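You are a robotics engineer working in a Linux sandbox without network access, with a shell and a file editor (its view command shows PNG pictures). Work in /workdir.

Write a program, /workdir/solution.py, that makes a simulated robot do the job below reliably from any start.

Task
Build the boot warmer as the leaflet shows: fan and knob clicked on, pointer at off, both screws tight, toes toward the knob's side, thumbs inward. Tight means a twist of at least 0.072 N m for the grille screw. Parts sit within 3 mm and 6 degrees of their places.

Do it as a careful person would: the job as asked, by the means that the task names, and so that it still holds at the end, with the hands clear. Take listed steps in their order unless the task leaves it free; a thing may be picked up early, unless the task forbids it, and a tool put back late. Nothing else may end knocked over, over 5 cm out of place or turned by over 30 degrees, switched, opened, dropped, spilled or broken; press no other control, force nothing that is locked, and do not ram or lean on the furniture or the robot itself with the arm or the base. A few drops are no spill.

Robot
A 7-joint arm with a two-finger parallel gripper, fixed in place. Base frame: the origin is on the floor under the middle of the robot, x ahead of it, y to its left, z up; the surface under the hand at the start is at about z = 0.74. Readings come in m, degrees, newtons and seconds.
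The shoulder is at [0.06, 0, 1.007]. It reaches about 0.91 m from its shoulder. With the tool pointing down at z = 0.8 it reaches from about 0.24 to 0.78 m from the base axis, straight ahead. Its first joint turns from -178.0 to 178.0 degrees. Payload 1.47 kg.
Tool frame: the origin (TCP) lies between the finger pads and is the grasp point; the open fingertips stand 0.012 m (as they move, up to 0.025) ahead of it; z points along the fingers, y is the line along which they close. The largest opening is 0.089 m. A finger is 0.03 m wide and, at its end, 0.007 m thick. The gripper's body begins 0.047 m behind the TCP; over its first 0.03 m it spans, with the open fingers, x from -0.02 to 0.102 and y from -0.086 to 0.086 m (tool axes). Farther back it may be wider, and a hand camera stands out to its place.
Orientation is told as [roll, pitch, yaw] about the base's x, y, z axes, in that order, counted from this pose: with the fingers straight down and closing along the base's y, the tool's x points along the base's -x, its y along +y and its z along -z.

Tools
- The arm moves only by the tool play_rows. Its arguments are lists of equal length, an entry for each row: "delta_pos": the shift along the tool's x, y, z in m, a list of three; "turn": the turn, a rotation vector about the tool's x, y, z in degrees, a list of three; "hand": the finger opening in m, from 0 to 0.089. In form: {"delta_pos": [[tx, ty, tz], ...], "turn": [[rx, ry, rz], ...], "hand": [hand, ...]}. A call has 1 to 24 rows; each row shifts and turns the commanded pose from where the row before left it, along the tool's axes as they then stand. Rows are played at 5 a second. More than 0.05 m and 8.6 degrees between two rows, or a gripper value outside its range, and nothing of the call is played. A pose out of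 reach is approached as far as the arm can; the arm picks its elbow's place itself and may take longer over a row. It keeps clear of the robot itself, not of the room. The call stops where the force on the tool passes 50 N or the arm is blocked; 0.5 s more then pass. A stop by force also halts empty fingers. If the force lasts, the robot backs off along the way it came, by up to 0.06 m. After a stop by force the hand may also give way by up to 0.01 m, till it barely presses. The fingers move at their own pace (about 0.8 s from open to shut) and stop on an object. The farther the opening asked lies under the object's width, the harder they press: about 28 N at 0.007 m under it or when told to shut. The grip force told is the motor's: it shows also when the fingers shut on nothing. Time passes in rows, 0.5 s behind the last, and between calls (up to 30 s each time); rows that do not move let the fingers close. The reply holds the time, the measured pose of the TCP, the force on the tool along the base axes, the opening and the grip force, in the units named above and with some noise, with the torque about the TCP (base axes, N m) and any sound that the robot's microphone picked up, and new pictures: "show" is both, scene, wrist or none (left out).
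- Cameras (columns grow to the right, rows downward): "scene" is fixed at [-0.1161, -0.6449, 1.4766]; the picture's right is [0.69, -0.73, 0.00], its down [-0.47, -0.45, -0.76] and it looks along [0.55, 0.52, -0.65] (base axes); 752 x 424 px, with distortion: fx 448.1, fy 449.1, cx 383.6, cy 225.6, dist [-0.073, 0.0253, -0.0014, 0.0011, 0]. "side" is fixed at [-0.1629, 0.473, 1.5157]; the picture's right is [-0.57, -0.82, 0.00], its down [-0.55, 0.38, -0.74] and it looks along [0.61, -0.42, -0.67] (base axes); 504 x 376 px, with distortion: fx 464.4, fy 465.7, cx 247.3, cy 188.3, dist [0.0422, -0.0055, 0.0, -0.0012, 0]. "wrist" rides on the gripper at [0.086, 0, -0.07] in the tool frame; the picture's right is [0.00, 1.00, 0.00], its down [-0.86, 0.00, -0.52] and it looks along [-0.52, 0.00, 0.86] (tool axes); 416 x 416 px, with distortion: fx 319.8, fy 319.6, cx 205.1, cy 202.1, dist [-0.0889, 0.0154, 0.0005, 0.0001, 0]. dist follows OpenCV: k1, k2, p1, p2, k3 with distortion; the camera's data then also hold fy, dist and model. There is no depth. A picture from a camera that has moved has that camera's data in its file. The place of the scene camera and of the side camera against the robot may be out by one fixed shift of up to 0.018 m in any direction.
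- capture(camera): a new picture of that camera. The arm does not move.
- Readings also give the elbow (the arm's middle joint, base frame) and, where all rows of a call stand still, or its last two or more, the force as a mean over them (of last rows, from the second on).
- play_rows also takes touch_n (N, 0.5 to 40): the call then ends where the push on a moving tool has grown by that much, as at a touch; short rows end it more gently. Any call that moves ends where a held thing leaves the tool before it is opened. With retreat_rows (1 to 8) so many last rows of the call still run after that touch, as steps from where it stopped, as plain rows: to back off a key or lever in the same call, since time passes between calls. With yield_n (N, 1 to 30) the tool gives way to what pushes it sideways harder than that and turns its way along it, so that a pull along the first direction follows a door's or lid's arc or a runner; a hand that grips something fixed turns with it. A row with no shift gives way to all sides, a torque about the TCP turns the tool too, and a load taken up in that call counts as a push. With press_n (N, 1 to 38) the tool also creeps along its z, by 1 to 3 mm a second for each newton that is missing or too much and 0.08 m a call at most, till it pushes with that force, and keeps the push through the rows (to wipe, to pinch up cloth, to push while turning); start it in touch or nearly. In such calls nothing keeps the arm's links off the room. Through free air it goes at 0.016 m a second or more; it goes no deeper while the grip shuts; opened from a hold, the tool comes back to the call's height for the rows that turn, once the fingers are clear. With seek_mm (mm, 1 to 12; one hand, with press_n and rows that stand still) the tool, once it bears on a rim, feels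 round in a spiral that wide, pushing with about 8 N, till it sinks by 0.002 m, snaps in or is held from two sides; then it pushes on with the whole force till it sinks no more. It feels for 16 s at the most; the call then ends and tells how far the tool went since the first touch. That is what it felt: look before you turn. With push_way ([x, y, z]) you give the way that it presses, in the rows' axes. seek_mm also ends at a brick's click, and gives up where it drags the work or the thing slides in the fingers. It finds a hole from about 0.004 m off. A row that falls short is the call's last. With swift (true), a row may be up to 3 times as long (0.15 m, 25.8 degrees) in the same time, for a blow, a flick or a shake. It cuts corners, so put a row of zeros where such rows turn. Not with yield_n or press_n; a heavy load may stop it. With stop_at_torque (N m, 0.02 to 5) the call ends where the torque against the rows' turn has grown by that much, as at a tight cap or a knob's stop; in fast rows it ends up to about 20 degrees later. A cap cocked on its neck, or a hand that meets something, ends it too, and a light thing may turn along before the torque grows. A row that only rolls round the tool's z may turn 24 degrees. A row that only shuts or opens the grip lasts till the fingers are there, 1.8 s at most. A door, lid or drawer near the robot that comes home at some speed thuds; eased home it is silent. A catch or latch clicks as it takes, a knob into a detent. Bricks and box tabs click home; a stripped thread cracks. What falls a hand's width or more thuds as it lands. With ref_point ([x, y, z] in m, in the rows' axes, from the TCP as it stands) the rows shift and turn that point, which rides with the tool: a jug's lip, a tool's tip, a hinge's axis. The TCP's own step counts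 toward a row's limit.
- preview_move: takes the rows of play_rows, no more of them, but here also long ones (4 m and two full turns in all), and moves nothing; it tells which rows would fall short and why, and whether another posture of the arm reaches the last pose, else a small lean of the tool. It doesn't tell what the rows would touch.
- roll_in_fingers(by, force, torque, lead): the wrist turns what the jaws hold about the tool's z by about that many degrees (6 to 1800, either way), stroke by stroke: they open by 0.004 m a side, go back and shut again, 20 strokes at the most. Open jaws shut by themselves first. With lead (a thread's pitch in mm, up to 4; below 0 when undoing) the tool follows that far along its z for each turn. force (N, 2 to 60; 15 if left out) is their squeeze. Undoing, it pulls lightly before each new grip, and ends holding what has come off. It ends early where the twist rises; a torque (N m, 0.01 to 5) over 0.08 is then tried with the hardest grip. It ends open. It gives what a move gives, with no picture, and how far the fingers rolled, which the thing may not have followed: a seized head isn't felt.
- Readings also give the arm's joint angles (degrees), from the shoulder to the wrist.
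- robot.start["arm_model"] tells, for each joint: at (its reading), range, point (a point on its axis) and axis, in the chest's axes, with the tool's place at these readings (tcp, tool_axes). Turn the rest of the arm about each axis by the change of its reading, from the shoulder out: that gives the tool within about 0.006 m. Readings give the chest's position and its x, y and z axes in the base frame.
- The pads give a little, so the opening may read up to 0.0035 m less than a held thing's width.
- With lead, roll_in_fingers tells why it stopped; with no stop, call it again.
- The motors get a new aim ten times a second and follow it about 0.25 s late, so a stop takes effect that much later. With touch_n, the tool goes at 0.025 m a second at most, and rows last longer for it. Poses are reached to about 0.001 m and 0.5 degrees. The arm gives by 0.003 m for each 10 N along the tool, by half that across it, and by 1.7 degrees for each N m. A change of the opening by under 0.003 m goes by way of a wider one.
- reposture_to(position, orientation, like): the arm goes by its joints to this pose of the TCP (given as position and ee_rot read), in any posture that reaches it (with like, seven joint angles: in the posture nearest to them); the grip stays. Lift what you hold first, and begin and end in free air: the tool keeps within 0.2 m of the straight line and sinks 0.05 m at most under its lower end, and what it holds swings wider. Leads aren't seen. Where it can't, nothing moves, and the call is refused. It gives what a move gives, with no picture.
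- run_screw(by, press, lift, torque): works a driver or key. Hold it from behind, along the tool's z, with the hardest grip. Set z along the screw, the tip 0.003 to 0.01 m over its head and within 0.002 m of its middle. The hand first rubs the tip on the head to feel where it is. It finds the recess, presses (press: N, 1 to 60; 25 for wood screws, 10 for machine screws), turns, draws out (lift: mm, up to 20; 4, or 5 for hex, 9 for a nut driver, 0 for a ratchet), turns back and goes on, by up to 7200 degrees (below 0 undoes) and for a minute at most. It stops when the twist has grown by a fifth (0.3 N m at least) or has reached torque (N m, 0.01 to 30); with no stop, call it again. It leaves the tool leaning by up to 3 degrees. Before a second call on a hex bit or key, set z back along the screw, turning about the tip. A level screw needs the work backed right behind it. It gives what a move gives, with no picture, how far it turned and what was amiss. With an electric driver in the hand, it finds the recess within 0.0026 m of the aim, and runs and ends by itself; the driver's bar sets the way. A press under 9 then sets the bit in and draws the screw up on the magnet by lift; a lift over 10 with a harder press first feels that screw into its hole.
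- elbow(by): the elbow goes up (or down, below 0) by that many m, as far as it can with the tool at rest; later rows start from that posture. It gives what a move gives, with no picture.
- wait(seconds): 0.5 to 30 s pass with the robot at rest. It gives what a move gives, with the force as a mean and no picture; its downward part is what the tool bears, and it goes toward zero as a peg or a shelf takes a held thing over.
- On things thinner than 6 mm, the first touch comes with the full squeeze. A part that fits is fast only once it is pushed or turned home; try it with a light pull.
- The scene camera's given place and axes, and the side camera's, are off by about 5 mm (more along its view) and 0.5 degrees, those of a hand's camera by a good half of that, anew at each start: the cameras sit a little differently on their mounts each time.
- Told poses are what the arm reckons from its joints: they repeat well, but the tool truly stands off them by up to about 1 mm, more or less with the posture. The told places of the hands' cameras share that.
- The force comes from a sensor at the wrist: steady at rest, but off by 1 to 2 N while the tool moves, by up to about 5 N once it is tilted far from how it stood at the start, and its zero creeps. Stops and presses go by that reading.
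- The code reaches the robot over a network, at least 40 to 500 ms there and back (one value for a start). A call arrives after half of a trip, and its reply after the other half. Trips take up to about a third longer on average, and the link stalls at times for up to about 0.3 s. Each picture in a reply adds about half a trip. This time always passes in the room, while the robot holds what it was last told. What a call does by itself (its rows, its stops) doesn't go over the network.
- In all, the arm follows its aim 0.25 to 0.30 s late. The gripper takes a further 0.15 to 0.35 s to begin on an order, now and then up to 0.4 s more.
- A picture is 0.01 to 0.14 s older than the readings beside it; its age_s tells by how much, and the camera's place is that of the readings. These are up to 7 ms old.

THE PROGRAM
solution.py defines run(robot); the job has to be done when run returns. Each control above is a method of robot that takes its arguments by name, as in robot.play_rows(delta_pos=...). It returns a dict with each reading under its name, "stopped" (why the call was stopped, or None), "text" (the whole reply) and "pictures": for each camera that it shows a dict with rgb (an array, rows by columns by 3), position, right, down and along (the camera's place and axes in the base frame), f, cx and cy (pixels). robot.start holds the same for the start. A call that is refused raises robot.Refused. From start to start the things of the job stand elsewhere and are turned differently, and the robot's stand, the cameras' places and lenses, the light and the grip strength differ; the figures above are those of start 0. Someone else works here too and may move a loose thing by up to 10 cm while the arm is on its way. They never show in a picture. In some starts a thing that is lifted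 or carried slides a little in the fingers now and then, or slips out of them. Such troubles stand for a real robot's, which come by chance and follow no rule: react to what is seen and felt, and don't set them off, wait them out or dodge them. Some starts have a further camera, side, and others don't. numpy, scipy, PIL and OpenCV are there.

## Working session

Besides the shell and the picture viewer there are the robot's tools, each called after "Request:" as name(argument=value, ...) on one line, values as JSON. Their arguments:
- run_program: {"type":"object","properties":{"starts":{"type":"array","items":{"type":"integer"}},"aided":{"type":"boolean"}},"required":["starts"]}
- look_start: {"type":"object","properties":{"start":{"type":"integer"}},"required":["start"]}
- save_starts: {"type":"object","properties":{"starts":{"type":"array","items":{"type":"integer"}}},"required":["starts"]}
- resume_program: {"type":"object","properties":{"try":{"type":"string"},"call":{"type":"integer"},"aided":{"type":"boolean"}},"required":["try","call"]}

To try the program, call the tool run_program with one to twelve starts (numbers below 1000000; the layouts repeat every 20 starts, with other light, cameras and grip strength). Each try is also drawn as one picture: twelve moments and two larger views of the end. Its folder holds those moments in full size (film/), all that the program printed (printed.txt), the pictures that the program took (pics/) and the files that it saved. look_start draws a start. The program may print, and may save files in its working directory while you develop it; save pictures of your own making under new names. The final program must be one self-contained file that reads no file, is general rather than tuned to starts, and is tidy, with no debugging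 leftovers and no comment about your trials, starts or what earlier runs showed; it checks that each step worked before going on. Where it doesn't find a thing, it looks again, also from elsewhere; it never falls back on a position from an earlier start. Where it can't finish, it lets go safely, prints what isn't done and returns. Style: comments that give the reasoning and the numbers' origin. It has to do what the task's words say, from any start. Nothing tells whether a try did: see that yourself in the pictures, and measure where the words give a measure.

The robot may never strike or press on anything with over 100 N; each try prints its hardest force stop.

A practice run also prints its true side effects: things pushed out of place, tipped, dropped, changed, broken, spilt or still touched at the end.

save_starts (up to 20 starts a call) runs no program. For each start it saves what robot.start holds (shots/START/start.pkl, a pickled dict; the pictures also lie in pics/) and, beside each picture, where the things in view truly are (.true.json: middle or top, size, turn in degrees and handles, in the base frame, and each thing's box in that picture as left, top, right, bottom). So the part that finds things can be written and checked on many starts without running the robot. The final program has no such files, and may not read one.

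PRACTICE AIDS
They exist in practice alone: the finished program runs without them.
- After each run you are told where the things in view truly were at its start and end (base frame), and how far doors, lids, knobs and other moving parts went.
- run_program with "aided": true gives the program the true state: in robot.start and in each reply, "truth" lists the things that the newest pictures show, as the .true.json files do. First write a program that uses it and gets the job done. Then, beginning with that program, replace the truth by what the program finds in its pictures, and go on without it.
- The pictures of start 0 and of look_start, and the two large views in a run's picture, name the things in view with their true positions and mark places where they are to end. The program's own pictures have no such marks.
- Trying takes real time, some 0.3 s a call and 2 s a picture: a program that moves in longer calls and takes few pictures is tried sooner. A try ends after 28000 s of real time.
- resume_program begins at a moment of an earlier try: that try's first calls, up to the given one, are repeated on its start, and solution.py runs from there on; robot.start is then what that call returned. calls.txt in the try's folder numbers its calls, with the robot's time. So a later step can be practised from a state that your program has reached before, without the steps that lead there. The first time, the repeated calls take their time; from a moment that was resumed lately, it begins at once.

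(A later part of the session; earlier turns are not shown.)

```bash
cd /workdir && cat src/f_arm.py src/g_plan.py
```

```text
# ---------------------------------------------------------------- the arm

DOWN = np.diag([-1.0, 1.0, -1.0])  # the tool's axes at roll, pitch and yaw 0


def tool_axes(yaw, tilt=0.0):
    """The tool with its camera toward yaw, and its fingers swung that way by tilt from straight down."""
    return rotation([0, 0, yaw + 180]) @ DOWN @ rotation([0, tilt, 0])


def azimuth(point):
    return heading(np.asarray(point) - SHOULDER)


def blend(one, other, share):
    """The pose a share of the way from one pose to another."""
    turn = rotation_vector(one[:3, :3].T @ other[:3, :3])
    return pose(one[:3, 3] + share * (other[:3, 3] - one[:3, 3]), one[:3, :3] @ rotation(share * turn))


def gap_between(one, other):
    """The distance and the angle between two poses."""
    return np.linalg.norm(one[:3, 3] - other[:3, 3]), np.linalg.norm(rotation_vector(one[:3, :3].T @ other[:3, :3]))


class Chain:
    """The arm's kinematics, from the robot's own model."""

    def __init__(self, start):
        model = start["arm_model"]
        chest = pose(start["chest position"], np.array(start["chest axes"]).T)
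        self.at, self.limits = np.array(model["at"]), np.array(model["range"])
        self.points, self.axes = carry(chest, model["point"]), unit(np.array(model["axis"]) @ chest[:3, :3].T)
        self.tool = chest @ pose(model["tcp"], Rotation.from_matrix(np.array(model["tool_axes"]).T).as_matrix())

    def forward(self, joints):
        """The tool's pose, and each joint's point and axis."""
        moved, points, axes = np.eye(4), [], []
        for point, axis, change in zip(self.points, self.axes, joints - self.at):
            points.append(moved[:3, :3] @ point + moved[:3, 3])
            axes.append(moved[:3, :3] @ axis)
            turn = rotation(axis * change)
            moved = moved @ pose(point - turn @ point, turn)
        return moved @ self.tool, np.array(points), np.array(axes)

    def solve(self, tool, like=None):
        """Joint angles for a pose, with the elbow up and clear of the joints' ends, or None; near like, if given."""
        wrist = carry(tool, [0, 0, -0.247])
        if np.linalg.norm(wrist - SHOULDER) > 0.725:  # upper arm, forearm and the wrist's offset together
            return None
        facing = azimuth(wrist)
        roll = wrap(facing - heading(np.cross(UP, tool[:3, 1])))
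        # The third joint stays at 0, unless swinging the elbow out is what keeps the last joint off its end.
        seeds = [] if like is None else [like.copy()]
        seeds += [np.array([facing - swing, 10, swing, 95, 0, 65, roll], float)
                  for swing in ((0, 30, -30, 60, -60) if abs(roll) > 140 else (0,))]
        free = [0, 1, 3, 4, 5, 6]
        for joints in seeds:
            for _ in range(30):
                reached, points, axes = self.forward(joints)
                turn = cv2.Rodrigues(tool[:3, :3] @ reached[:3, :3].T)[0].ravel()
                miss = np.r_[tool[:3, 3] - reached[:3, 3], 0.3 * turn]
                if np.linalg.norm(miss) < 1e-4:
                    joints[6] = wrap(joints[6])
                    # The elbow is straight at 23 degrees.
                    if joints[3] > 40 and np.all(np.abs(joints - self.limits.mean(1)) < np.ptp(self.limits, axis=1) / 2 - 12):
                        return joints
                    break
                slopes = np.vstack([np.cross(axes, reached[:3, 3] - points).T, 0.3 * axes.T])[:, free]
                step = slopes.T @ np.linalg.solve(slopes @ slopes.T + 1e-4 * np.eye(6), miss)
                joints[free] += np.degrees(step) * min(1, 0.4 / np.abs(step).max())
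        return None

    def links(self, joints):
        """Points along the forearm and the wrist, which are about 0.11 m thick."""
        tool, points, _ = self.forward(joints)
        flange = carry(tool, [0, 0, -0.247])
        return np.vstack([np.linspace(points[3], points[5], 9), np.linspace(points[5], flange, 3)])


def strain(joints):
    """How awkward a posture is: a wrist rolled far, an elbow nearly straight or swung out, a wrist nearly in line."""
    return (ramp(abs(joints[6]), 110, 165) + 2 * ramp(joints[3], 60, 40) + ramp(abs(joints[2]), 0, 20)
            + ramp(abs(joints[5]), 25, 5) + ramp(abs(joints[4]), 60, 110))


class Arm:
    """The robot's controls. aim is the commanded pose, which the rows count from, and tool is the measured one."""

    def __init__(self, robot):
        self.robot, self.chain = robot, Chain(robot.start)
        self.mount = np.eye(4)  # the hand camera's true pose against its told one
        self.note(robot.start)
        self.aim, self.hand = self.tool, min(self.opening, WIDE_OPEN)
        self.heard = ""

    def note(self, reply):
        self.reply, self.swinging = reply, False
        self.tool = pose(reply["position"], Rotation.from_euler("xyz", reply["ee_rot"], degrees=True).as_matrix() @ DOWN)
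        self.opening, self.joints = reply["opening"], np.array(reply["joint angles"])

    def look(self):
        """A picture from the hand. Its place is the steadiest reading of the tool's, so the next move counts from that."""
        if self.swinging:
            self.move(self.aim)
        picture = Picture(self.robot.capture(camera="wrist")["pictures"]["wrist"], self.opening)
        picture.frame, self.aim = picture.told @ self.mount, picture.tool
        return picture

    def move(self, goal, touch=None, stride=0.04, rest=0):
        """Goes straight to a pose, stopping where the push grows by touch N. Tells whether it got there."""
        start = self.aim
        length, angle = gap_between(start, goal)
        count = int(max(1, np.ceil(length / stride), np.ceil(angle / 8)))
        poses = [blend(start, goal, min(row / count, 1)) for row in range(count + rest + 1)]
        steps = [inverse(before) @ after for before, after in zip(poses, poses[1:])]
        for first in range(0, len(steps), 24):
            rows = steps[first:first + 24]
            self.note(self.robot.play_rows(delta_pos=[row[:3, 3].tolist() for row in rows],
                                           turn=[rotation_vector(row[:3, :3]).tolist() for row in rows],
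                                           hand=[float(self.hand)] * len(rows), **({"touch_n": touch} if touch else {})))
            self.heard += "".join(line for line in self.reply["text"].split("\n") if line.startswith("heard"))
            if self.reply["stopped"]:
                self.aim = self.tool
                if "on the row's line" in self.reply["text"] and length > MM:
                    share = (self.tool[:3, 3] - start[:3, 3]) @ (goal[:3, 3] - start[:3, 3]) / length ** 2
                    self.aim = blend(start, goal, share)
                return False
        length, angle = gap_between(self.tool, goal)
        arrived = length < 6 * MM and angle < 3
        self.aim = goal if arrived else self.tool
        return arrived

    def settle(self):
        """Takes the pose where the tool stands as its aim, so that it presses no more."""
        self.move(self.tool)

    def grip(self, opening):
        self.hand = float(np.clip(opening, 0, WIDE_OPEN))
        self.move(self.aim, rest=2)

    def swing(self, goal, joints):
        """Goes by the joints to a pose in free air. Tells whether it got there."""
        angles = Rotation.from_matrix(goal[:3, :3] @ DOWN).as_euler("xyz", degrees=True)
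        try:
            self.note(self.robot.reposture_to(position=goal[:3, 3].tolist(), orientation=angles.tolist(), like=joints.tolist()))
        except self.robot.Refused:
            return False
        self.swinging = True  # such a move ends before the arm has quite come to rest
        arrived = not self.reply["stopped"] and gap_between(self.tool, goal)[0] < 6 * MM
        self.aim = goal if arrived else self.tool
        return arrived
# ---------------------------------------------------------------- room, grasps and paths

FAR = 0.03  # more room than this makes no difference
SQUEEZE = 9 * MM  # asked this far under a thing's width, the fingers press their hardest


class Space:
    """The bench top and some things as obstacles."""

    def __init__(self, things):
        solids = [(solid, thing.frame) for thing in things for solid in thing.kind.body.solids]
        self.planes = [solid.planes @ inverse(frame) for solid, frame in solids]
        corners = [carry(frame, solid.corners) for solid, frame in solids]
        self.low, self.high = np.array([c.min(0) for c in corners]), np.array([c.max(0) for c in corners])

    def room(self, points, extra=0.0):
        """The least room that points have, when each needs some extra."""
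        least, columns = min(FAR, points[:, 2].min() - extra - TABLE), np.ascontiguousarray(points.T)
        margin = max(least, 0) + extra
        for index in np.flatnonzero(np.all((self.low - margin < columns.max(1)) & (self.high + margin > columns.min(1)), 1)):
            near = np.all((columns > self.low[index, :, None] - margin) & (columns < self.high[index, :, None] + margin), 0)
            if near.any():
                planes = self.planes[index]
                least = min(least, (planes[:, :3] @ columns[:, near] + planes[:, 3:]).max(0).min() - extra)
        return least

    def hand_room(self, tool, opening):
        return min(self.room(carry(tool, points), extra) for points, extra in hand_points(round(opening / MM)))


class Grasp:
    """A way to hold a thing: hold is the thing's pose in the tool frame."""

    def __init__(self, width, hold, cost):
        self.width, self.hold, self.cost = width, hold, cost
        self.gap = 6 * MM  # between each pad and the thing as the hand comes down

    def tool(self, frame):
        return frame @ inverse(self.hold)

    @property
    def opening(self):
        return min(self.width + 2 * self.gap, WIDE_OPEN)


def grasps(kind, frame, floor, firm):
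    """Families of grasps on a thing where it rests, the best first. A family shares the tool's direction.

    floor is the least height over the thing's foot that the fingers may come to, or None.
    """
    families = []
    sideways, deep = (grid.ravel() for grid in np.meshgrid(np.arange(-12, 12.1, 1.5) * MM, np.arange(-51, 51.1, 1.5) * MM))
    for grip, side in itertools.product(kind.grips, (1, -1)):
        closing = side * frame[:3, :3] @ grip.axis
        if abs(closing[2]) > 0.35 or (firm and not grip.firm):
            continue
        steepest = unit(-UP + closing * closing[2])
        centre, tip = grip.face.mean(0), tip_depth(grip.width)
        for tilt in (0, 15, -15, 25, -25, 35, -35, 45, -45, 55, -55):
            axes = frame[:3, :3].T @ np.stack([np.cross(closing, steepest), closing, steepest], 1) @ rotation([0, tilt, 0])
            face, skin = (grip.face - centre) @ axes, (kind.shape.skin - centre) @ axes
            # Each choice sets the middle of the fingertips' ends sideways and deep from the middle of the face.
            ends = np.stack([sideways, 0 * deep, deep], 1)
            corners = np.array([[x, y * (grip.width / 2 + 0.013), 0] for x in (-PAD_HALF_WIDTH, PAD_HALF_WIDTH) for y in (-1, 1)])
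            lowest = centre + (ends[:, None] + corners) @ axes.T
            clearance = carry(frame, lowest)[..., 2].min(1) - carry(frame, kind.shape.corners)[:, 2].min()
            usable = (clearance > 2.4 * MM) & (lowest[..., 2].min(1) > (-1 if floor is None else floor))
            ends, clearance = ends[usable], clearance[usable]
            across, short = face[:, 0] - ends[:, :1], ends[:, 2:] - face[:, 2]
            touched = (np.abs(across) < PAD_HALF_WIDTH - MM) & (short > 0) & (short < PAD_LENGTH - 4 * MM)
            full = min(1, 2 * PAD_HALF_WIDTH / grip.size[0]) * min(1, 0.036 / grip.size[1])
            cover = np.minimum(touched.mean(1) / full, 1)
            ends, clearance, touched, cover = (values[cover > 0.25] for values in (ends, clearance, touched, cover))
            patch = centre + (touched @ face / touched.sum(1, keepdims=True)) @ axes.T
            # Best is much of the pads on the faces, over the thing's axis, low down, and with the tool upright.
            cost = (grip.cost + abs(tilt) / 12 + 4 * (1 - cover) + np.linalg.norm((patch - centre)[:, :2], axis=1) / 0.005
                    + np.abs(ends[:, 0]) / 0.02 + patch[:, 2] / 0.05 + 0.15 * np.maximum(ends[:, 2] - face[:, 2].max(), 0) / MM
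                    + ramp(clearance, 5 * MM, 2 * MM))
            # The thing must miss the palm. Between the fingers it has less room behind the pads, where the links
            # lean inward to 13 mm from the middle.
            proud, inward = np.abs(skin[:, 1]) > grip.width / 2 + 1.2 * MM, np.abs(skin[:, 1]) > 12 * MM
            deepest = np.where(proud, -2 * MM, np.where(inward, PAD_LENGTH + 8 * MM, tip - PALM - 4 * MM))
            family, kept = [], np.full((1, 3), np.inf)
            for index in np.argsort(cost):
                end = ends[index]
                between = np.abs(skin[:, 0] - end[0]) < np.where(proud, PAD_HALF_WIDTH + 2 * MM, 0.025)
                if np.abs(kept - end).sum(1).min() > (2 + len(family) / 4) * MM and not np.any(between & (end[2] - skin[:, 2] > deepest)):
                    kept = np.vstack([kept, end])
                    family.append(Grasp(grip.width, inverse(pose(centre + axes @ (end - tip * UP), axes)), cost[index]))
                    if len(family) == 16:
                        break
            families += [family] if family else []
    return sorted(families, key=lambda family: family[0].cost)


def backed(tool, by):
    return tool @ pose(-by * UP)


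def raised(tool, by):
    return shifted(tool, by * UP)


def tilt_of(tool):
    return angle_between(tool[:3, 2], -UP)


# A way to take a thing to a goal. It is let go short of the goal by so much; skew is how far the hand is turned
# from square to the thing, which the closing fingers then turn to themselves.
Transfer = collections.namedtuple("Transfer", "cost thing grasp goal short skew", defaults=(None, None, None, 0.0, 0.0))
NO_WAY = Transfer(np.inf)
LOOK = 0.085  # the last look at a thing is from this far behind the grasp


class Planner:
    """Chooses grasps and paths that keep the hand, the arm and what it holds clear of the things on the bench."""

    def __init__(self, chain, bench):
        self.chain, self.bench = chain, bench

    def reach_cost(self, tools, space):
        """How awkward the arm is in a run of poses; infinite if it cannot take them in one posture, or has no room."""
        solved = []
        for tool in tools:
            joints = self.chain.solve(tool, solved[-1] if solved else None)
            if joints is None or space.room(self.chain.links(joints), 0.06) < 0.005:
                return np.inf
            solved.append(joints)
        return max(map(strain, solved)) if np.ptp(solved, axis=0).max() < 70 else np.inf

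    @staticmethod
    def pick_room(grasp, frame, space, spare=0.0):
        """The hand's room on its way in and up. Sets the grasp's gap to share the room between both sides of the fingers."""
        tool, best = grasp.tool(frame), (-np.inf, 0)
        for gap in np.array([6, 4.5, 3]) * MM + spare:
            least = space.hand_room(tool, min(grasp.width + 2 * gap, WIDE_OPEN))
            if least > best[0] + 0.5 * MM:
                best = (least, gap)
            if least > 2.3 * MM or least < -2 * MM:
                break
        least, grasp.gap = best
        for way in [backed(tool, by) for by in (0.015, 0.035, 0.06, LOOK)] + [raised(tool, by) for by in (0.02, 0.05)]:
            if least > 0:
                least = min(least, space.hand_room(way, grasp.opening))
        return least

    @staticmethod
    def lowest(grasp, goal, slack, space):
        """How far above a goal a held thing must be let go for the hand to have room, and that room."""
        tool, opening, short = grasp.tool(goal), grasp.width + 6 * MM, 0.0
        while (least := space.hand_room(raised(tool, short), opening)) < 1.2 * MM and short + 1.2 * MM - least < slack:
            short += max(1.5 * MM - least, MM)
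        for by in (0.02, 0.045, 0.08):
            if least > 0:
                least = min(least, space.hand_room(raised(tool, short + by), opening))
        return short, least

    def transfer(self, thing, goals, slack=0.0, floor=None, firm=True, ignore=(), skew=0.0, best=NO_WAY):
        """The best way to take a thing to one of the goals, if it beats the best so far."""
        space, frame = Space(self.bench.all(but=(thing, *ignore))), turned(thing, skew)
        for family in grasps(thing.kind, frame, floor, firm):
            # No way is free of all faults, so what could be better by less than a sixth is not worked out.
            if family[0].cost >= 0.85 * best.cost:
                break
            tool = family[0].tool(frame)
            ends = [(goal, family[0].tool(goal)) for goal in goals]
            ends = [(goal, end, tilt_of(end) / 15 + abs(skew) / 5) for goal, end in ends if tilt_of(end) < 56]
            ends = [entry for entry in ends if family[0].cost + entry[2] < 0.85 * best.cost]
            pick_cost = self.reach_cost([tool, backed(tool, LOOK), raised(tool, 0.05)], space) if ends else np.inf
            for goal, end, cost in ends if pick_cost < np.inf else ():
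                if family[0].cost + cost + pick_cost >= 0.85 * best.cost or space.hand_room(raised(end, slack), 0) < -0.025:
                    continue
                cost += pick_cost + self.reach_cost([end, raised(end, 0.1)], space)
                for grasp in family:
                    if grasp.cost + cost >= 0.85 * best.cost:
                        break
                    short, place_room = self.lowest(grasp, goal, slack, space)
                    if place_room > MM and (least := self.pick_room(grasp, frame, space, 0.4 * MM * abs(skew))) > 1.5 * MM:
                        total = (grasp.cost + cost + short / 0.02 + ramp(place_room, 2.4 * MM, MM)
                                 + 2 * ramp(least, 2.4 * MM, 1.5 * MM) + ramp(grasp.gap, 6 * MM, 3 * MM))
                        if total < best.cost:
                            best = Transfer(total, thing, grasp, goal, short, skew)
        return best

    def to_seat(self, thing, seat, ignore=(), best=NO_WAY):
        return self.transfer(thing, seat.goals(self.bench.base.frame), seat.slack, seat.floor, ignore=ignore, best=best)

    def free_spots(self, thing, keep_free):
        """Places in easy reach where the bench was seen bare and there is most room, the best first."""
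        cells = CHART[::2, ::2][cv2.erode(np.uint8(self.bench.bare), np.ones((9, 9), np.uint8))[::2, ::2] > 0]
        points = np.c_[cells, np.full(len(cells), TABLE + 5 * MM)]
        reach = np.linalg.norm(cells - SHOULDER[:2], axis=1)
        points, reach = points[(reach > 0.3) & (reach < 0.7)], reach[(reach > 0.3) & (reach < 0.7)]
        clear = np.min([other.kind.body.distance(carry(inverse(other.frame), points))
                        for other in self.bench.all(but=[thing]) + keep_free] + [-self.bench.top.distance(points)], 0)
        merit, spots = np.minimum(clear, 0.09) - 0.15 * np.abs(reach - 0.48) - 0.02 * np.linalg.norm(points - thing.middle, axis=1), []
        for index in np.argsort(-merit):
            if clear[index] > thing.kind.shape.radius / 2 + 0.025 and all(np.linalg.norm(points[index] - spot) > 0.07 for spot in spots):
                spots.append(points[index])
                if len(spots) == 3:
                    break
        return spots

    def set_down(self, thing, rest, spot, yaw):
        """A thing's pose when it lies in one of its rests at a spot."""
        frame = spin(yaw, [0, 0, TABLE]) @ rest
        return shifted(frame, (spot - carry(frame, thing.kind.shape.middle)) * [1, 1, 0])

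    def to_bench(self, thing, keep_free, onward=None):
        """A way to a free spot. onward(stand-in) tells what it would cost to go on from there."""
        for spot in self.free_spots(thing, keep_free):
            for rests in (thing.kind.stands, thing.kind.falls):
                goals = [self.set_down(thing, rest, spot, azimuth(spot) + yaw) for rest in rests for yaw in range(0, 360, 30)]
                for skew in (0, 12, -12, 24, -24):
                    left = list(goals)
                    while left and (way := self.transfer(thing, left, firm=False, skew=skew)).grasp:
                        if onward is None or onward(Thing(thing.kind, way.goal)) < np.inf:
                            return way
                        left = [goal for goal in left if goal is not way.goal]
        return NO_WAY

    def has_room(self, space, tool, joints, opening, load, margin):
        """Whether hand, arm and load (points in the tool frame, or None) keep a margin from everything."""
        return (space.hand_room(tool, opening) > margin and (load is None or space.room(carry(tool, load)) > margin)
                and (joints is None or space.room(self.chain.links(joints), 0.06) > 0))

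    def line_is_free(self, space, start, end, opening, load):
        """Whether a straight move away from a tight place has room; the farther on, the more it needs."""
        length, angle = gap_between(start, end)
        return all(self.has_room(space, blend(start, end, share), None, opening, load, min(share * length - 0.02, MM))
                   for share in np.linspace(0, 1, 2 + int(length / 0.015 + angle / 6))[1:])

    def aloft(self, tool, opening, load, joints=None, extra=0.0):
        """Poses above a pose, with their joint angles, that can be reached from it in a straight line; the nearest first.

        In them the hand and its load are above the tallest loose part, wherever that may have been put meanwhile.
        """
        space, own = Space(self.bench.all()), self.chain.solve(tool) if joints is None else joints
        points = np.vstack([points for points, _ in hand_points(round(opening / MM))] + ([] if load is None else [load]))
        needed = max(TABLE + 0.13 + extra - carry(tool, points)[:, 2].min(), 0)
        inward = unit((SHOULDER - tool[:3, 3]) * [1, 1, 0])
        for rise in needed + np.array([0, 0.05, 0.1, 0.17]):
            # Backing along the fingers keeps the place in the camera's view.
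            ways = [backed(tool, -rise / tool[2, 2])] if load is None and tilt_of(tool) < 47 else []
            for above in ways + [shifted(tool, rise * UP + pull * inward) for pull in (0, 0.03, 0.07, 0.12, 0.2)]:
                solved = self.chain.solve(above, own)
                if solved is not None and (own is None or np.abs(solved - own).max() < 80) \
                        and self.has_room(space, above, solved, opening, load, 0.016) \
                        and self.line_is_free(space, tool, above, opening, load):
                    yield above, solved
                    break

    def routes(self, joints, goal, opening, load, extra):
        """Lists of (pose, joints) that lead by the joints to above a goal: straight over, or by poses near the robot."""
        space, start = Space(self.bench.all()), self.chain.forward(joints)[0]

        def is_free(stops):
            angles = [joints] + [stop[1] for stop in stops]
            between = [one + share * (other - one) for one, other in zip(angles, angles[1:])
                       for share in np.linspace(0, 1, 3 + int(np.abs(other - one).max() / 4))[1:-1]]
            return all(self.has_room(space, self.chain.forward(at)[0], at, opening, load, 0.012) for at in between)

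        def near_robot(facing):
            via = pose(SHOULDER + spin(facing)[:3, 0] * 0.42 + 0.1 * UP, tool_axes(facing))
            return via, self.chain.solve(via)

        first, last, ends = azimuth(start[:3, 3]), azimuth(goal[:3, 3]), []
        for end in self.aloft(goal, opening, load, extra=extra):
            ends.append(end)
            if is_free([end]):
                yield [end]
        for vias in ([near_robot((first + last) / 2)], [near_robot(first), near_robot(last)]):
            yield from (vias + [end] for end in ends if is_free(vias + [end]))
```

```bash
cd /workdir && cat src/h_steps.py src/i_handling.py
```

```text
# ---------------------------------------------------------------- the leaflet's steps

class Seat:
    """A part's place on the base, in mm from the middle of its top: where the foot ends up and where it first meets
    its mate, which way it is turned, and by how much it may drop home where the hand cannot follow it."""

    def __init__(self, kind, at, foot, entry, yaw=0, slack=0, floor=None, clicks=False):
        self.kind, self.frame = kind, spin(yaw, np.array([*at, foot]) * MM)
        self.depth, self.slack, self.clicks = (entry - foot) * MM, slack * MM, clicks
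        self.floor = None if floor is None else floor * MM  # the fingers must stay so high over the foot
        self.thing = None

    def goals(self, base):
        same = twins(SCREW if self.kind is FAN else self.kind)  # the fan may go on at any turn
        return [base @ self.frame @ twin for twin in same]


def leaflet_steps():
    """The seats in the leaflet's order. A screw's seat is where it stands on its thread, before it is turned."""
    return [Seat(FAN, POCKET, -35, -22, clicks=True), Seat(FILTER, POCKET, -8, 0, floor=9.2), Seat(GRILLE, POCKET, 0, 8),
            *[Seat(SCREW, at, -6.7, 4, floor=12.5) for at in SCREW_HOLES],
            Seat(KNOB, KNOB_SHAFT, 0, 12, clicks=True),  # its pointer is then toward -x, where OFF is printed
            *[Seat(POD, at, -31, 0, slack=12, floor=21) for at in BOOT_SOCKETS],
            *[Seat(BOOT_TUBE, at, -19, 0, floor=21) for at in BOOT_SOCKETS],
            *[Seat(COLLAR, at, 0, 91, slack=26) for at in BOOT_SOCKETS],
            *[Seat(BOOT, at, 72, 91) for at in BOOT_SOCKETS],
            *[Seat(GLOVE_TUBE, at, -22, 0, floor=24) for at in GLOVE_SOCKETS],
            *[Seat(GLOVE, at, 27, 43, yaw) for at, yaw in zip(GLOVE_SOCKETS, (0, 180))]]
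# ---------------------------------------------------------------- looking, carrying, taking and setting down

class Setback(Exception):
    """A step did not go as it should, and may be tried again."""


def view_of(point, yaw, distance, tilt=0.0):
    """The tool pose from which the hand camera, standing toward yaw, has a point in the middle of its picture."""
    axes = tool_axes(yaw, tilt)
    return pose(point - axes @ carry(CAMERA, distance * UP), axes)


def overview(facing, widths=(50, 50)):
    """Two fans of views over the bench: straight down on its near half, slanted on its far half.

    The hand stays over 1.02 m, which is above everything on the bench, and short of the wall.
    """
    near, far = (np.linspace(-width, width, 1 + round(2 * width / step)) for width, step in zip(widths, (25, 20)))
    views = []
    for turns, radius, height, tilt in [(near[::-1], 0.44, 1.13, 31), (far, 0.56, 1.15, 51)]:
        for turn in facing + turns:
            axes = tool_axes(turn, tilt)
            views.append(pose([*(SHOULDER + radius * spin(turn)[:3, 0])[:2], height] - axes @ CAMERA[:3, 3], axes))
    return views


class Handling:
    """What the robot does with any thing on the bench. held is the thing in the hand, and hold its pose in the tool frame."""

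    def __init__(self, robot):
        self.robot, self.arm = robot, Arm(robot)
        self.bench = self.planner = None
        self.held = self.hold = self.taken = None
        self.held_opening = 0.0
        self.handled = set()  # the kinds of which one has been in the hand
        self.homes = {}  # where the things stood that are not parts, and must stand again

    # -- looking

    def views(self, poses):
        """Pictures from those of some poses in free air that the arm can take."""
        pictures = []
        for tool in poses:
            joints = self.arm.chain.solve(tool)
            if joints is not None and self.arm.swing(tool, joints):
                pictures.append(self.arm.look())
        return pictures

    def turn_over(self, base, height, turns):
        """Pictures with the tool upright over the base's middle, turned by its last joint alone."""
        spot = base[:3, 3] + height * UP
        return self.views([pose(spot, tool_axes(azimuth(spot) + turn)) for turn in turns])

    def rise_to_survey(self):
        """Lifts the empty hand above the leaflet, which is 0.26 m tall, and opens it."""
        if self.planner:
            self.rise()
            facing = azimuth(self.arm.tool[:3, 3])
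            self.travel(pose(SHOULDER + 0.42 * spin(facing)[:3, 0] + 0.05 * UP, tool_axes(facing)))
        else:
            self.arm.move(raised(self.arm.aim, max(0, 1.05 - self.arm.aim[2, 3])))
        self.arm.grip(WIDE_OPEN)

    def survey(self):
        """Finds the base, the hand camera's true place, the leaflet and the loose things."""
        self.rise_to_survey()
        rough, match = sight_base([Picture(self.robot.start["pictures"]["scene"])])
        if match < 0.6:
            rough, match = sight_base(self.views(overview(10, (100, 100))))
        facing = azimuth(rough[:3, 3])
        wide = self.views(overview(facing))
        base, _ = find_base(wide)
        high = self.turn_over(base, 0.2, (0, -120, 120))
        base, share = find_base(high) if len(high) == 3 else (base, 0)
        if share < 0.1:
            raise Setback("the base was not found")
        self.arm.mount, base = calibrate([high, self.turn_over(base, 0.095, (120, 0, -120))], wide, base)
        self.arm.move(raised(self.arm.aim, 0.06))
        for picture in wide:
            picture.frame = picture.told @ self.arm.mount
        self.bench = Bench(base, find_leaflet(wide, base)[0], wide + high)
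        self.planner = Planner(self.arm.chain, self.bench)
        self.bench.search(wide + high, LOOSE_KINDS)
        if self.bench.missing():
            self.look_everywhere(self.bench.missing(), 0)

    def look_everywhere(self, kinds, attempt):
        """Looks over the whole bench again, wider and each time from other places."""
        self.rise_to_survey()
        pictures = self.views(overview(azimuth(self.bench.base.frame[:3, 3]) + (10, -8, 3)[attempt % 3], (62, 70)))
        for fallen in (False, True):
            self.bench.search(pictures, [kind for kind in self.bench.missing() if kind in kinds], fallen)

    def look_around(self, point, kinds):
        """Looks for missing things near a point, from one side after another."""
        pictures, facing = [], azimuth(point)
        self.rise()
        self.arm.grip(WIDE_OPEN)
        space = Space(self.bench.all())
        for turn in (0, 100, -100):
            views = [view_of([*point[:2], TABLE], facing + turn * share, distance, tilt) for distance in (0.34, 0.42)
                     for share, tilt in [(1, 15), (1, 0), (0.6, 31), (0.3, 45), (0.1, 60)]]
            view = next((view for view in views if self.planner.reach_cost([view], space) < np.inf
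                         and self.planner.has_room(space, view, None, WIDE_OPEN, None, 0.02)), None)
            if view is not None:
                self.travel(view)
                self.go(view)
                pictures.append(self.arm.look())
                kinds = kinds + [thing.kind for thing in self.bench.review(pictures[-1])]
            for fallen in (False, True) if len(pictures) > 1 else ():
                self.bench.search(pictures, [kind for kind in self.bench.missing() if kind in kinds], fallen)
            if not set(kinds) & set(self.bench.missing()):
                break

    def review(self, target=None):
        """Takes a picture and checks the bench against it. What has been moved is looked for at once."""
        gone = self.bench.review(self.arm.look(), target)
        for thing in gone:
            if thing.kind in self.bench.missing():
                self.look_around(thing.middle, [other.kind for other in gone])
        if gone:
            raise Setback(f"the {gone[0].kind.name} was not where it had been")

    # -- moving

    def load(self):
        return None if self.held is None else carry(self.hold, self.held.kind.shape.skin)

    def grips(self):
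        """The fingers are asked to shut well under the thing's width, so they close in when it is lost."""
        return self.arm.opening > self.held_opening - max(2.5 * MM, 0.15 * min(self.held_opening, 0.035))

    def check_grip(self):
        if self.held and not self.grips():
            raise Setback(f"the {self.held.kind.name} slipped out of the fingers")

    def go(self, tool, touch=None, stride=0.04):
        """A straight move that has to arrive."""
        arrived = self.arm.move(tool, touch, stride, rest=1)
        self.check_grip()
        if not arrived:
            raise Setback(f"a move fell short ({self.arm.reply['stopped']})")

    def rise(self, extra=0.0):
        """Takes the hand straight up from among the parts."""
        above = next(self.planner.aloft(self.arm.aim, self.arm.opening, self.load(), self.arm.joints, extra), None)
        goal = above[0] if above else raised(self.arm.aim, max(0.03, TABLE + 0.22 - self.arm.aim[2, 3]))
        if gap_between(self.arm.aim, goal)[0] > 2 * MM:
            self.arm.move(goal)
            self.check_grip()

    def travel(self, goal):
        """Goes up and over to a pose from which the way to a goal is straight and free.

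        The robot makes its own check of such a way; where it refuses, higher ways are tried.
        """
        for extra in (0, 0.06, 0.13, 0.2):
            self.rise(extra)
            for stops in itertools.islice(self.planner.routes(self.arm.joints, goal, self.arm.opening, self.load(), extra), 4):
                before = self.arm.tool
                arrived = all(self.arm.swing(*stop) for stop in stops)
                self.check_grip()
                if arrived:
                    return
                if gap_between(before, self.arm.tool)[0] > MM:
                    break
        raise Setback("no free way was found")

    # -- taking and setting down

    def take(self, way):
        """Looks at a thing from afar and from close by, takes it and lifts it off the bench."""
        thing, grasp = way.thing, way.grasp

        def tool():
            return grasp.tool(turned(thing, way.skew))

        self.rise()
        self.arm.grip(grasp.opening)
        self.travel(backed(tool(), LOOK))
        for close in (False, True):
            planned = thing.frame
            if close:
                self.go(backed(tool(), LOOK))
            self.review(thing if close else None)
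            space = Space(self.bench.all(but=[thing]))
            if gap_between(planned, thing.frame)[1] > 20 or space.hand_room(tool(), grasp.opening) < 0.3 * MM:
                raise Setback(f"the {thing.kind.name} needs another grasp")
        self.go(backed(tool(), 0.04))
        self.go(tool(), touch=4)
        self.arm.grip(grasp.width - SQUEEZE)
        if not -4.5 * MM < self.arm.opening - grasp.width < 2.5 * MM + 0.6 * MM * abs(way.skew):
            self.arm.grip(grasp.opening)
            raise Setback(f"the fingers did not close on the {thing.kind.name} as they should")
        # The pads centre the thing between them and turn it square; along them it stays where it stood.
        off = carry(inverse(self.arm.tool), tool()[:3, 3]) * [1, 0, 1]
        self.held, self.hold, self.held_opening, self.taken = thing, shifted(grasp.hold, off), self.arm.opening, tool()
        self.bench.things.remove(thing)
        self.handled.add(thing.kind)
        self.go(raised(tool(), 0.03), stride=0.015)

    def check_hold(self, picture):
        """Follows a thing that has slid or turned between the pads. Gives how well its edges fit.

        One picture tells depth and lean poorly, so the freer fit is believed only where it is clearly better.
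        """
        tool, shape, nothing = picture.tool, self.held.kind.shape, np.zeros(3)
        x, y, z = tool[:3, :3].T
        frame, others = tool @ self.hold, self.bench.shapes()
        best = (frame, borne_out(shape, frame, [picture], others))
        for freedom in ([[*unit(UP - y * y[2]), *nothing]], [[*x, *nothing], [*z, *nothing], [*nothing, *y]]):
            fits = [fit(shape, frame, [picture], np.array(freedom), reaches, others) for reaches in [(4, 3, 2), (20, 14, 8, 5, 3, 2)]]
            found = max(fits, key=lambda found: found[1])
            if found[1] > 1.15 * best[1] + 0.05:
                best = found
        self.hold = inverse(tool) @ best[0]
        return best[1]

    def let_go(self, gap):
        """Opens the hand where it is; the thing is taken to stay where it was held."""
        thing = self.held
        thing.frame = self.arm.tool @ self.hold
        self.held = None
        self.bench.things.append(thing)
        self.arm.settle()
        self.arm.grip(self.held_opening + 2 * gap)
        return thing

    def set_down(self, goal):
        """Brings the held thing to a pose on the bench, by touch, and leaves it there."""
        self.travel(raised(goal @ inverse(self.hold), 0.02))
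        self.check_hold(self.arm.look())
        self.go(raised(goal @ inverse(self.hold), 0.02))
        self.arm.move(raised(self.arm.aim, -0.026), touch=2, stride=3 * MM)
        self.check_grip()
        thing = self.let_go(4 * MM)
        thing.frame = goal
        self.rise()

    def shift(self, thing, onward=None):
        """Takes a thing to a free spot in easy reach."""
        way = self.planner.to_bench(thing, [Thing(kind, frame) for kind, frame in self.homes.items()], onward)
        if not way.grasp:
            raise Setback(f"no way was found to take the {thing.kind.name}")
        self.take(way)
        self.set_down(way.goal)

    def clear_way(self, works, near):
        """Moves a loose part aside without which a step could be planned. Tells whether there was one."""
        loose = [thing for thing in self.bench.things if not thing.fitted and thing.kind not in (BLOCK, DRIVER)]
        blockers = [thing for thing in loose if 0.005 < min(apart(thing.frame, frame) for frame in near) < 0.25]
        if not blockers or not works(blockers):
            return False
        for thing in sorted(blockers, key=lambda thing: -min(apart(thing.frame, frame) for frame in near)):
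            if works(rest := [other for other in blockers if other is not thing]):
                blockers = rest
        for thing in blockers:
            self.shift(thing)
        return bool(blockers)

    def recover(self):
        """After a setback: puts back what is still held, or looks for what has fallen."""
        if self.held:
            try:
                self.check_grip()
                self.go(raised(self.arm.aim, 0.02))
                self.set_down(self.held.frame)
            except Setback:
                if self.held:
                    thing, where = self.held, carry(self.arm.tool @ self.hold, self.held.kind.shape.middle)
                    self.check_lost()
                    self.look_around(where, [thing.kind])
        self.rise()

    def check_lost(self):
        try:
            self.check_grip()
        except Setback:
            self.held = None
            return
        self.arm.move(raised(self.arm.aim, TABLE - self.arm.aim[2, 3]), touch=2)
        self.bench.things.remove(self.let_go(4 * MM))
```

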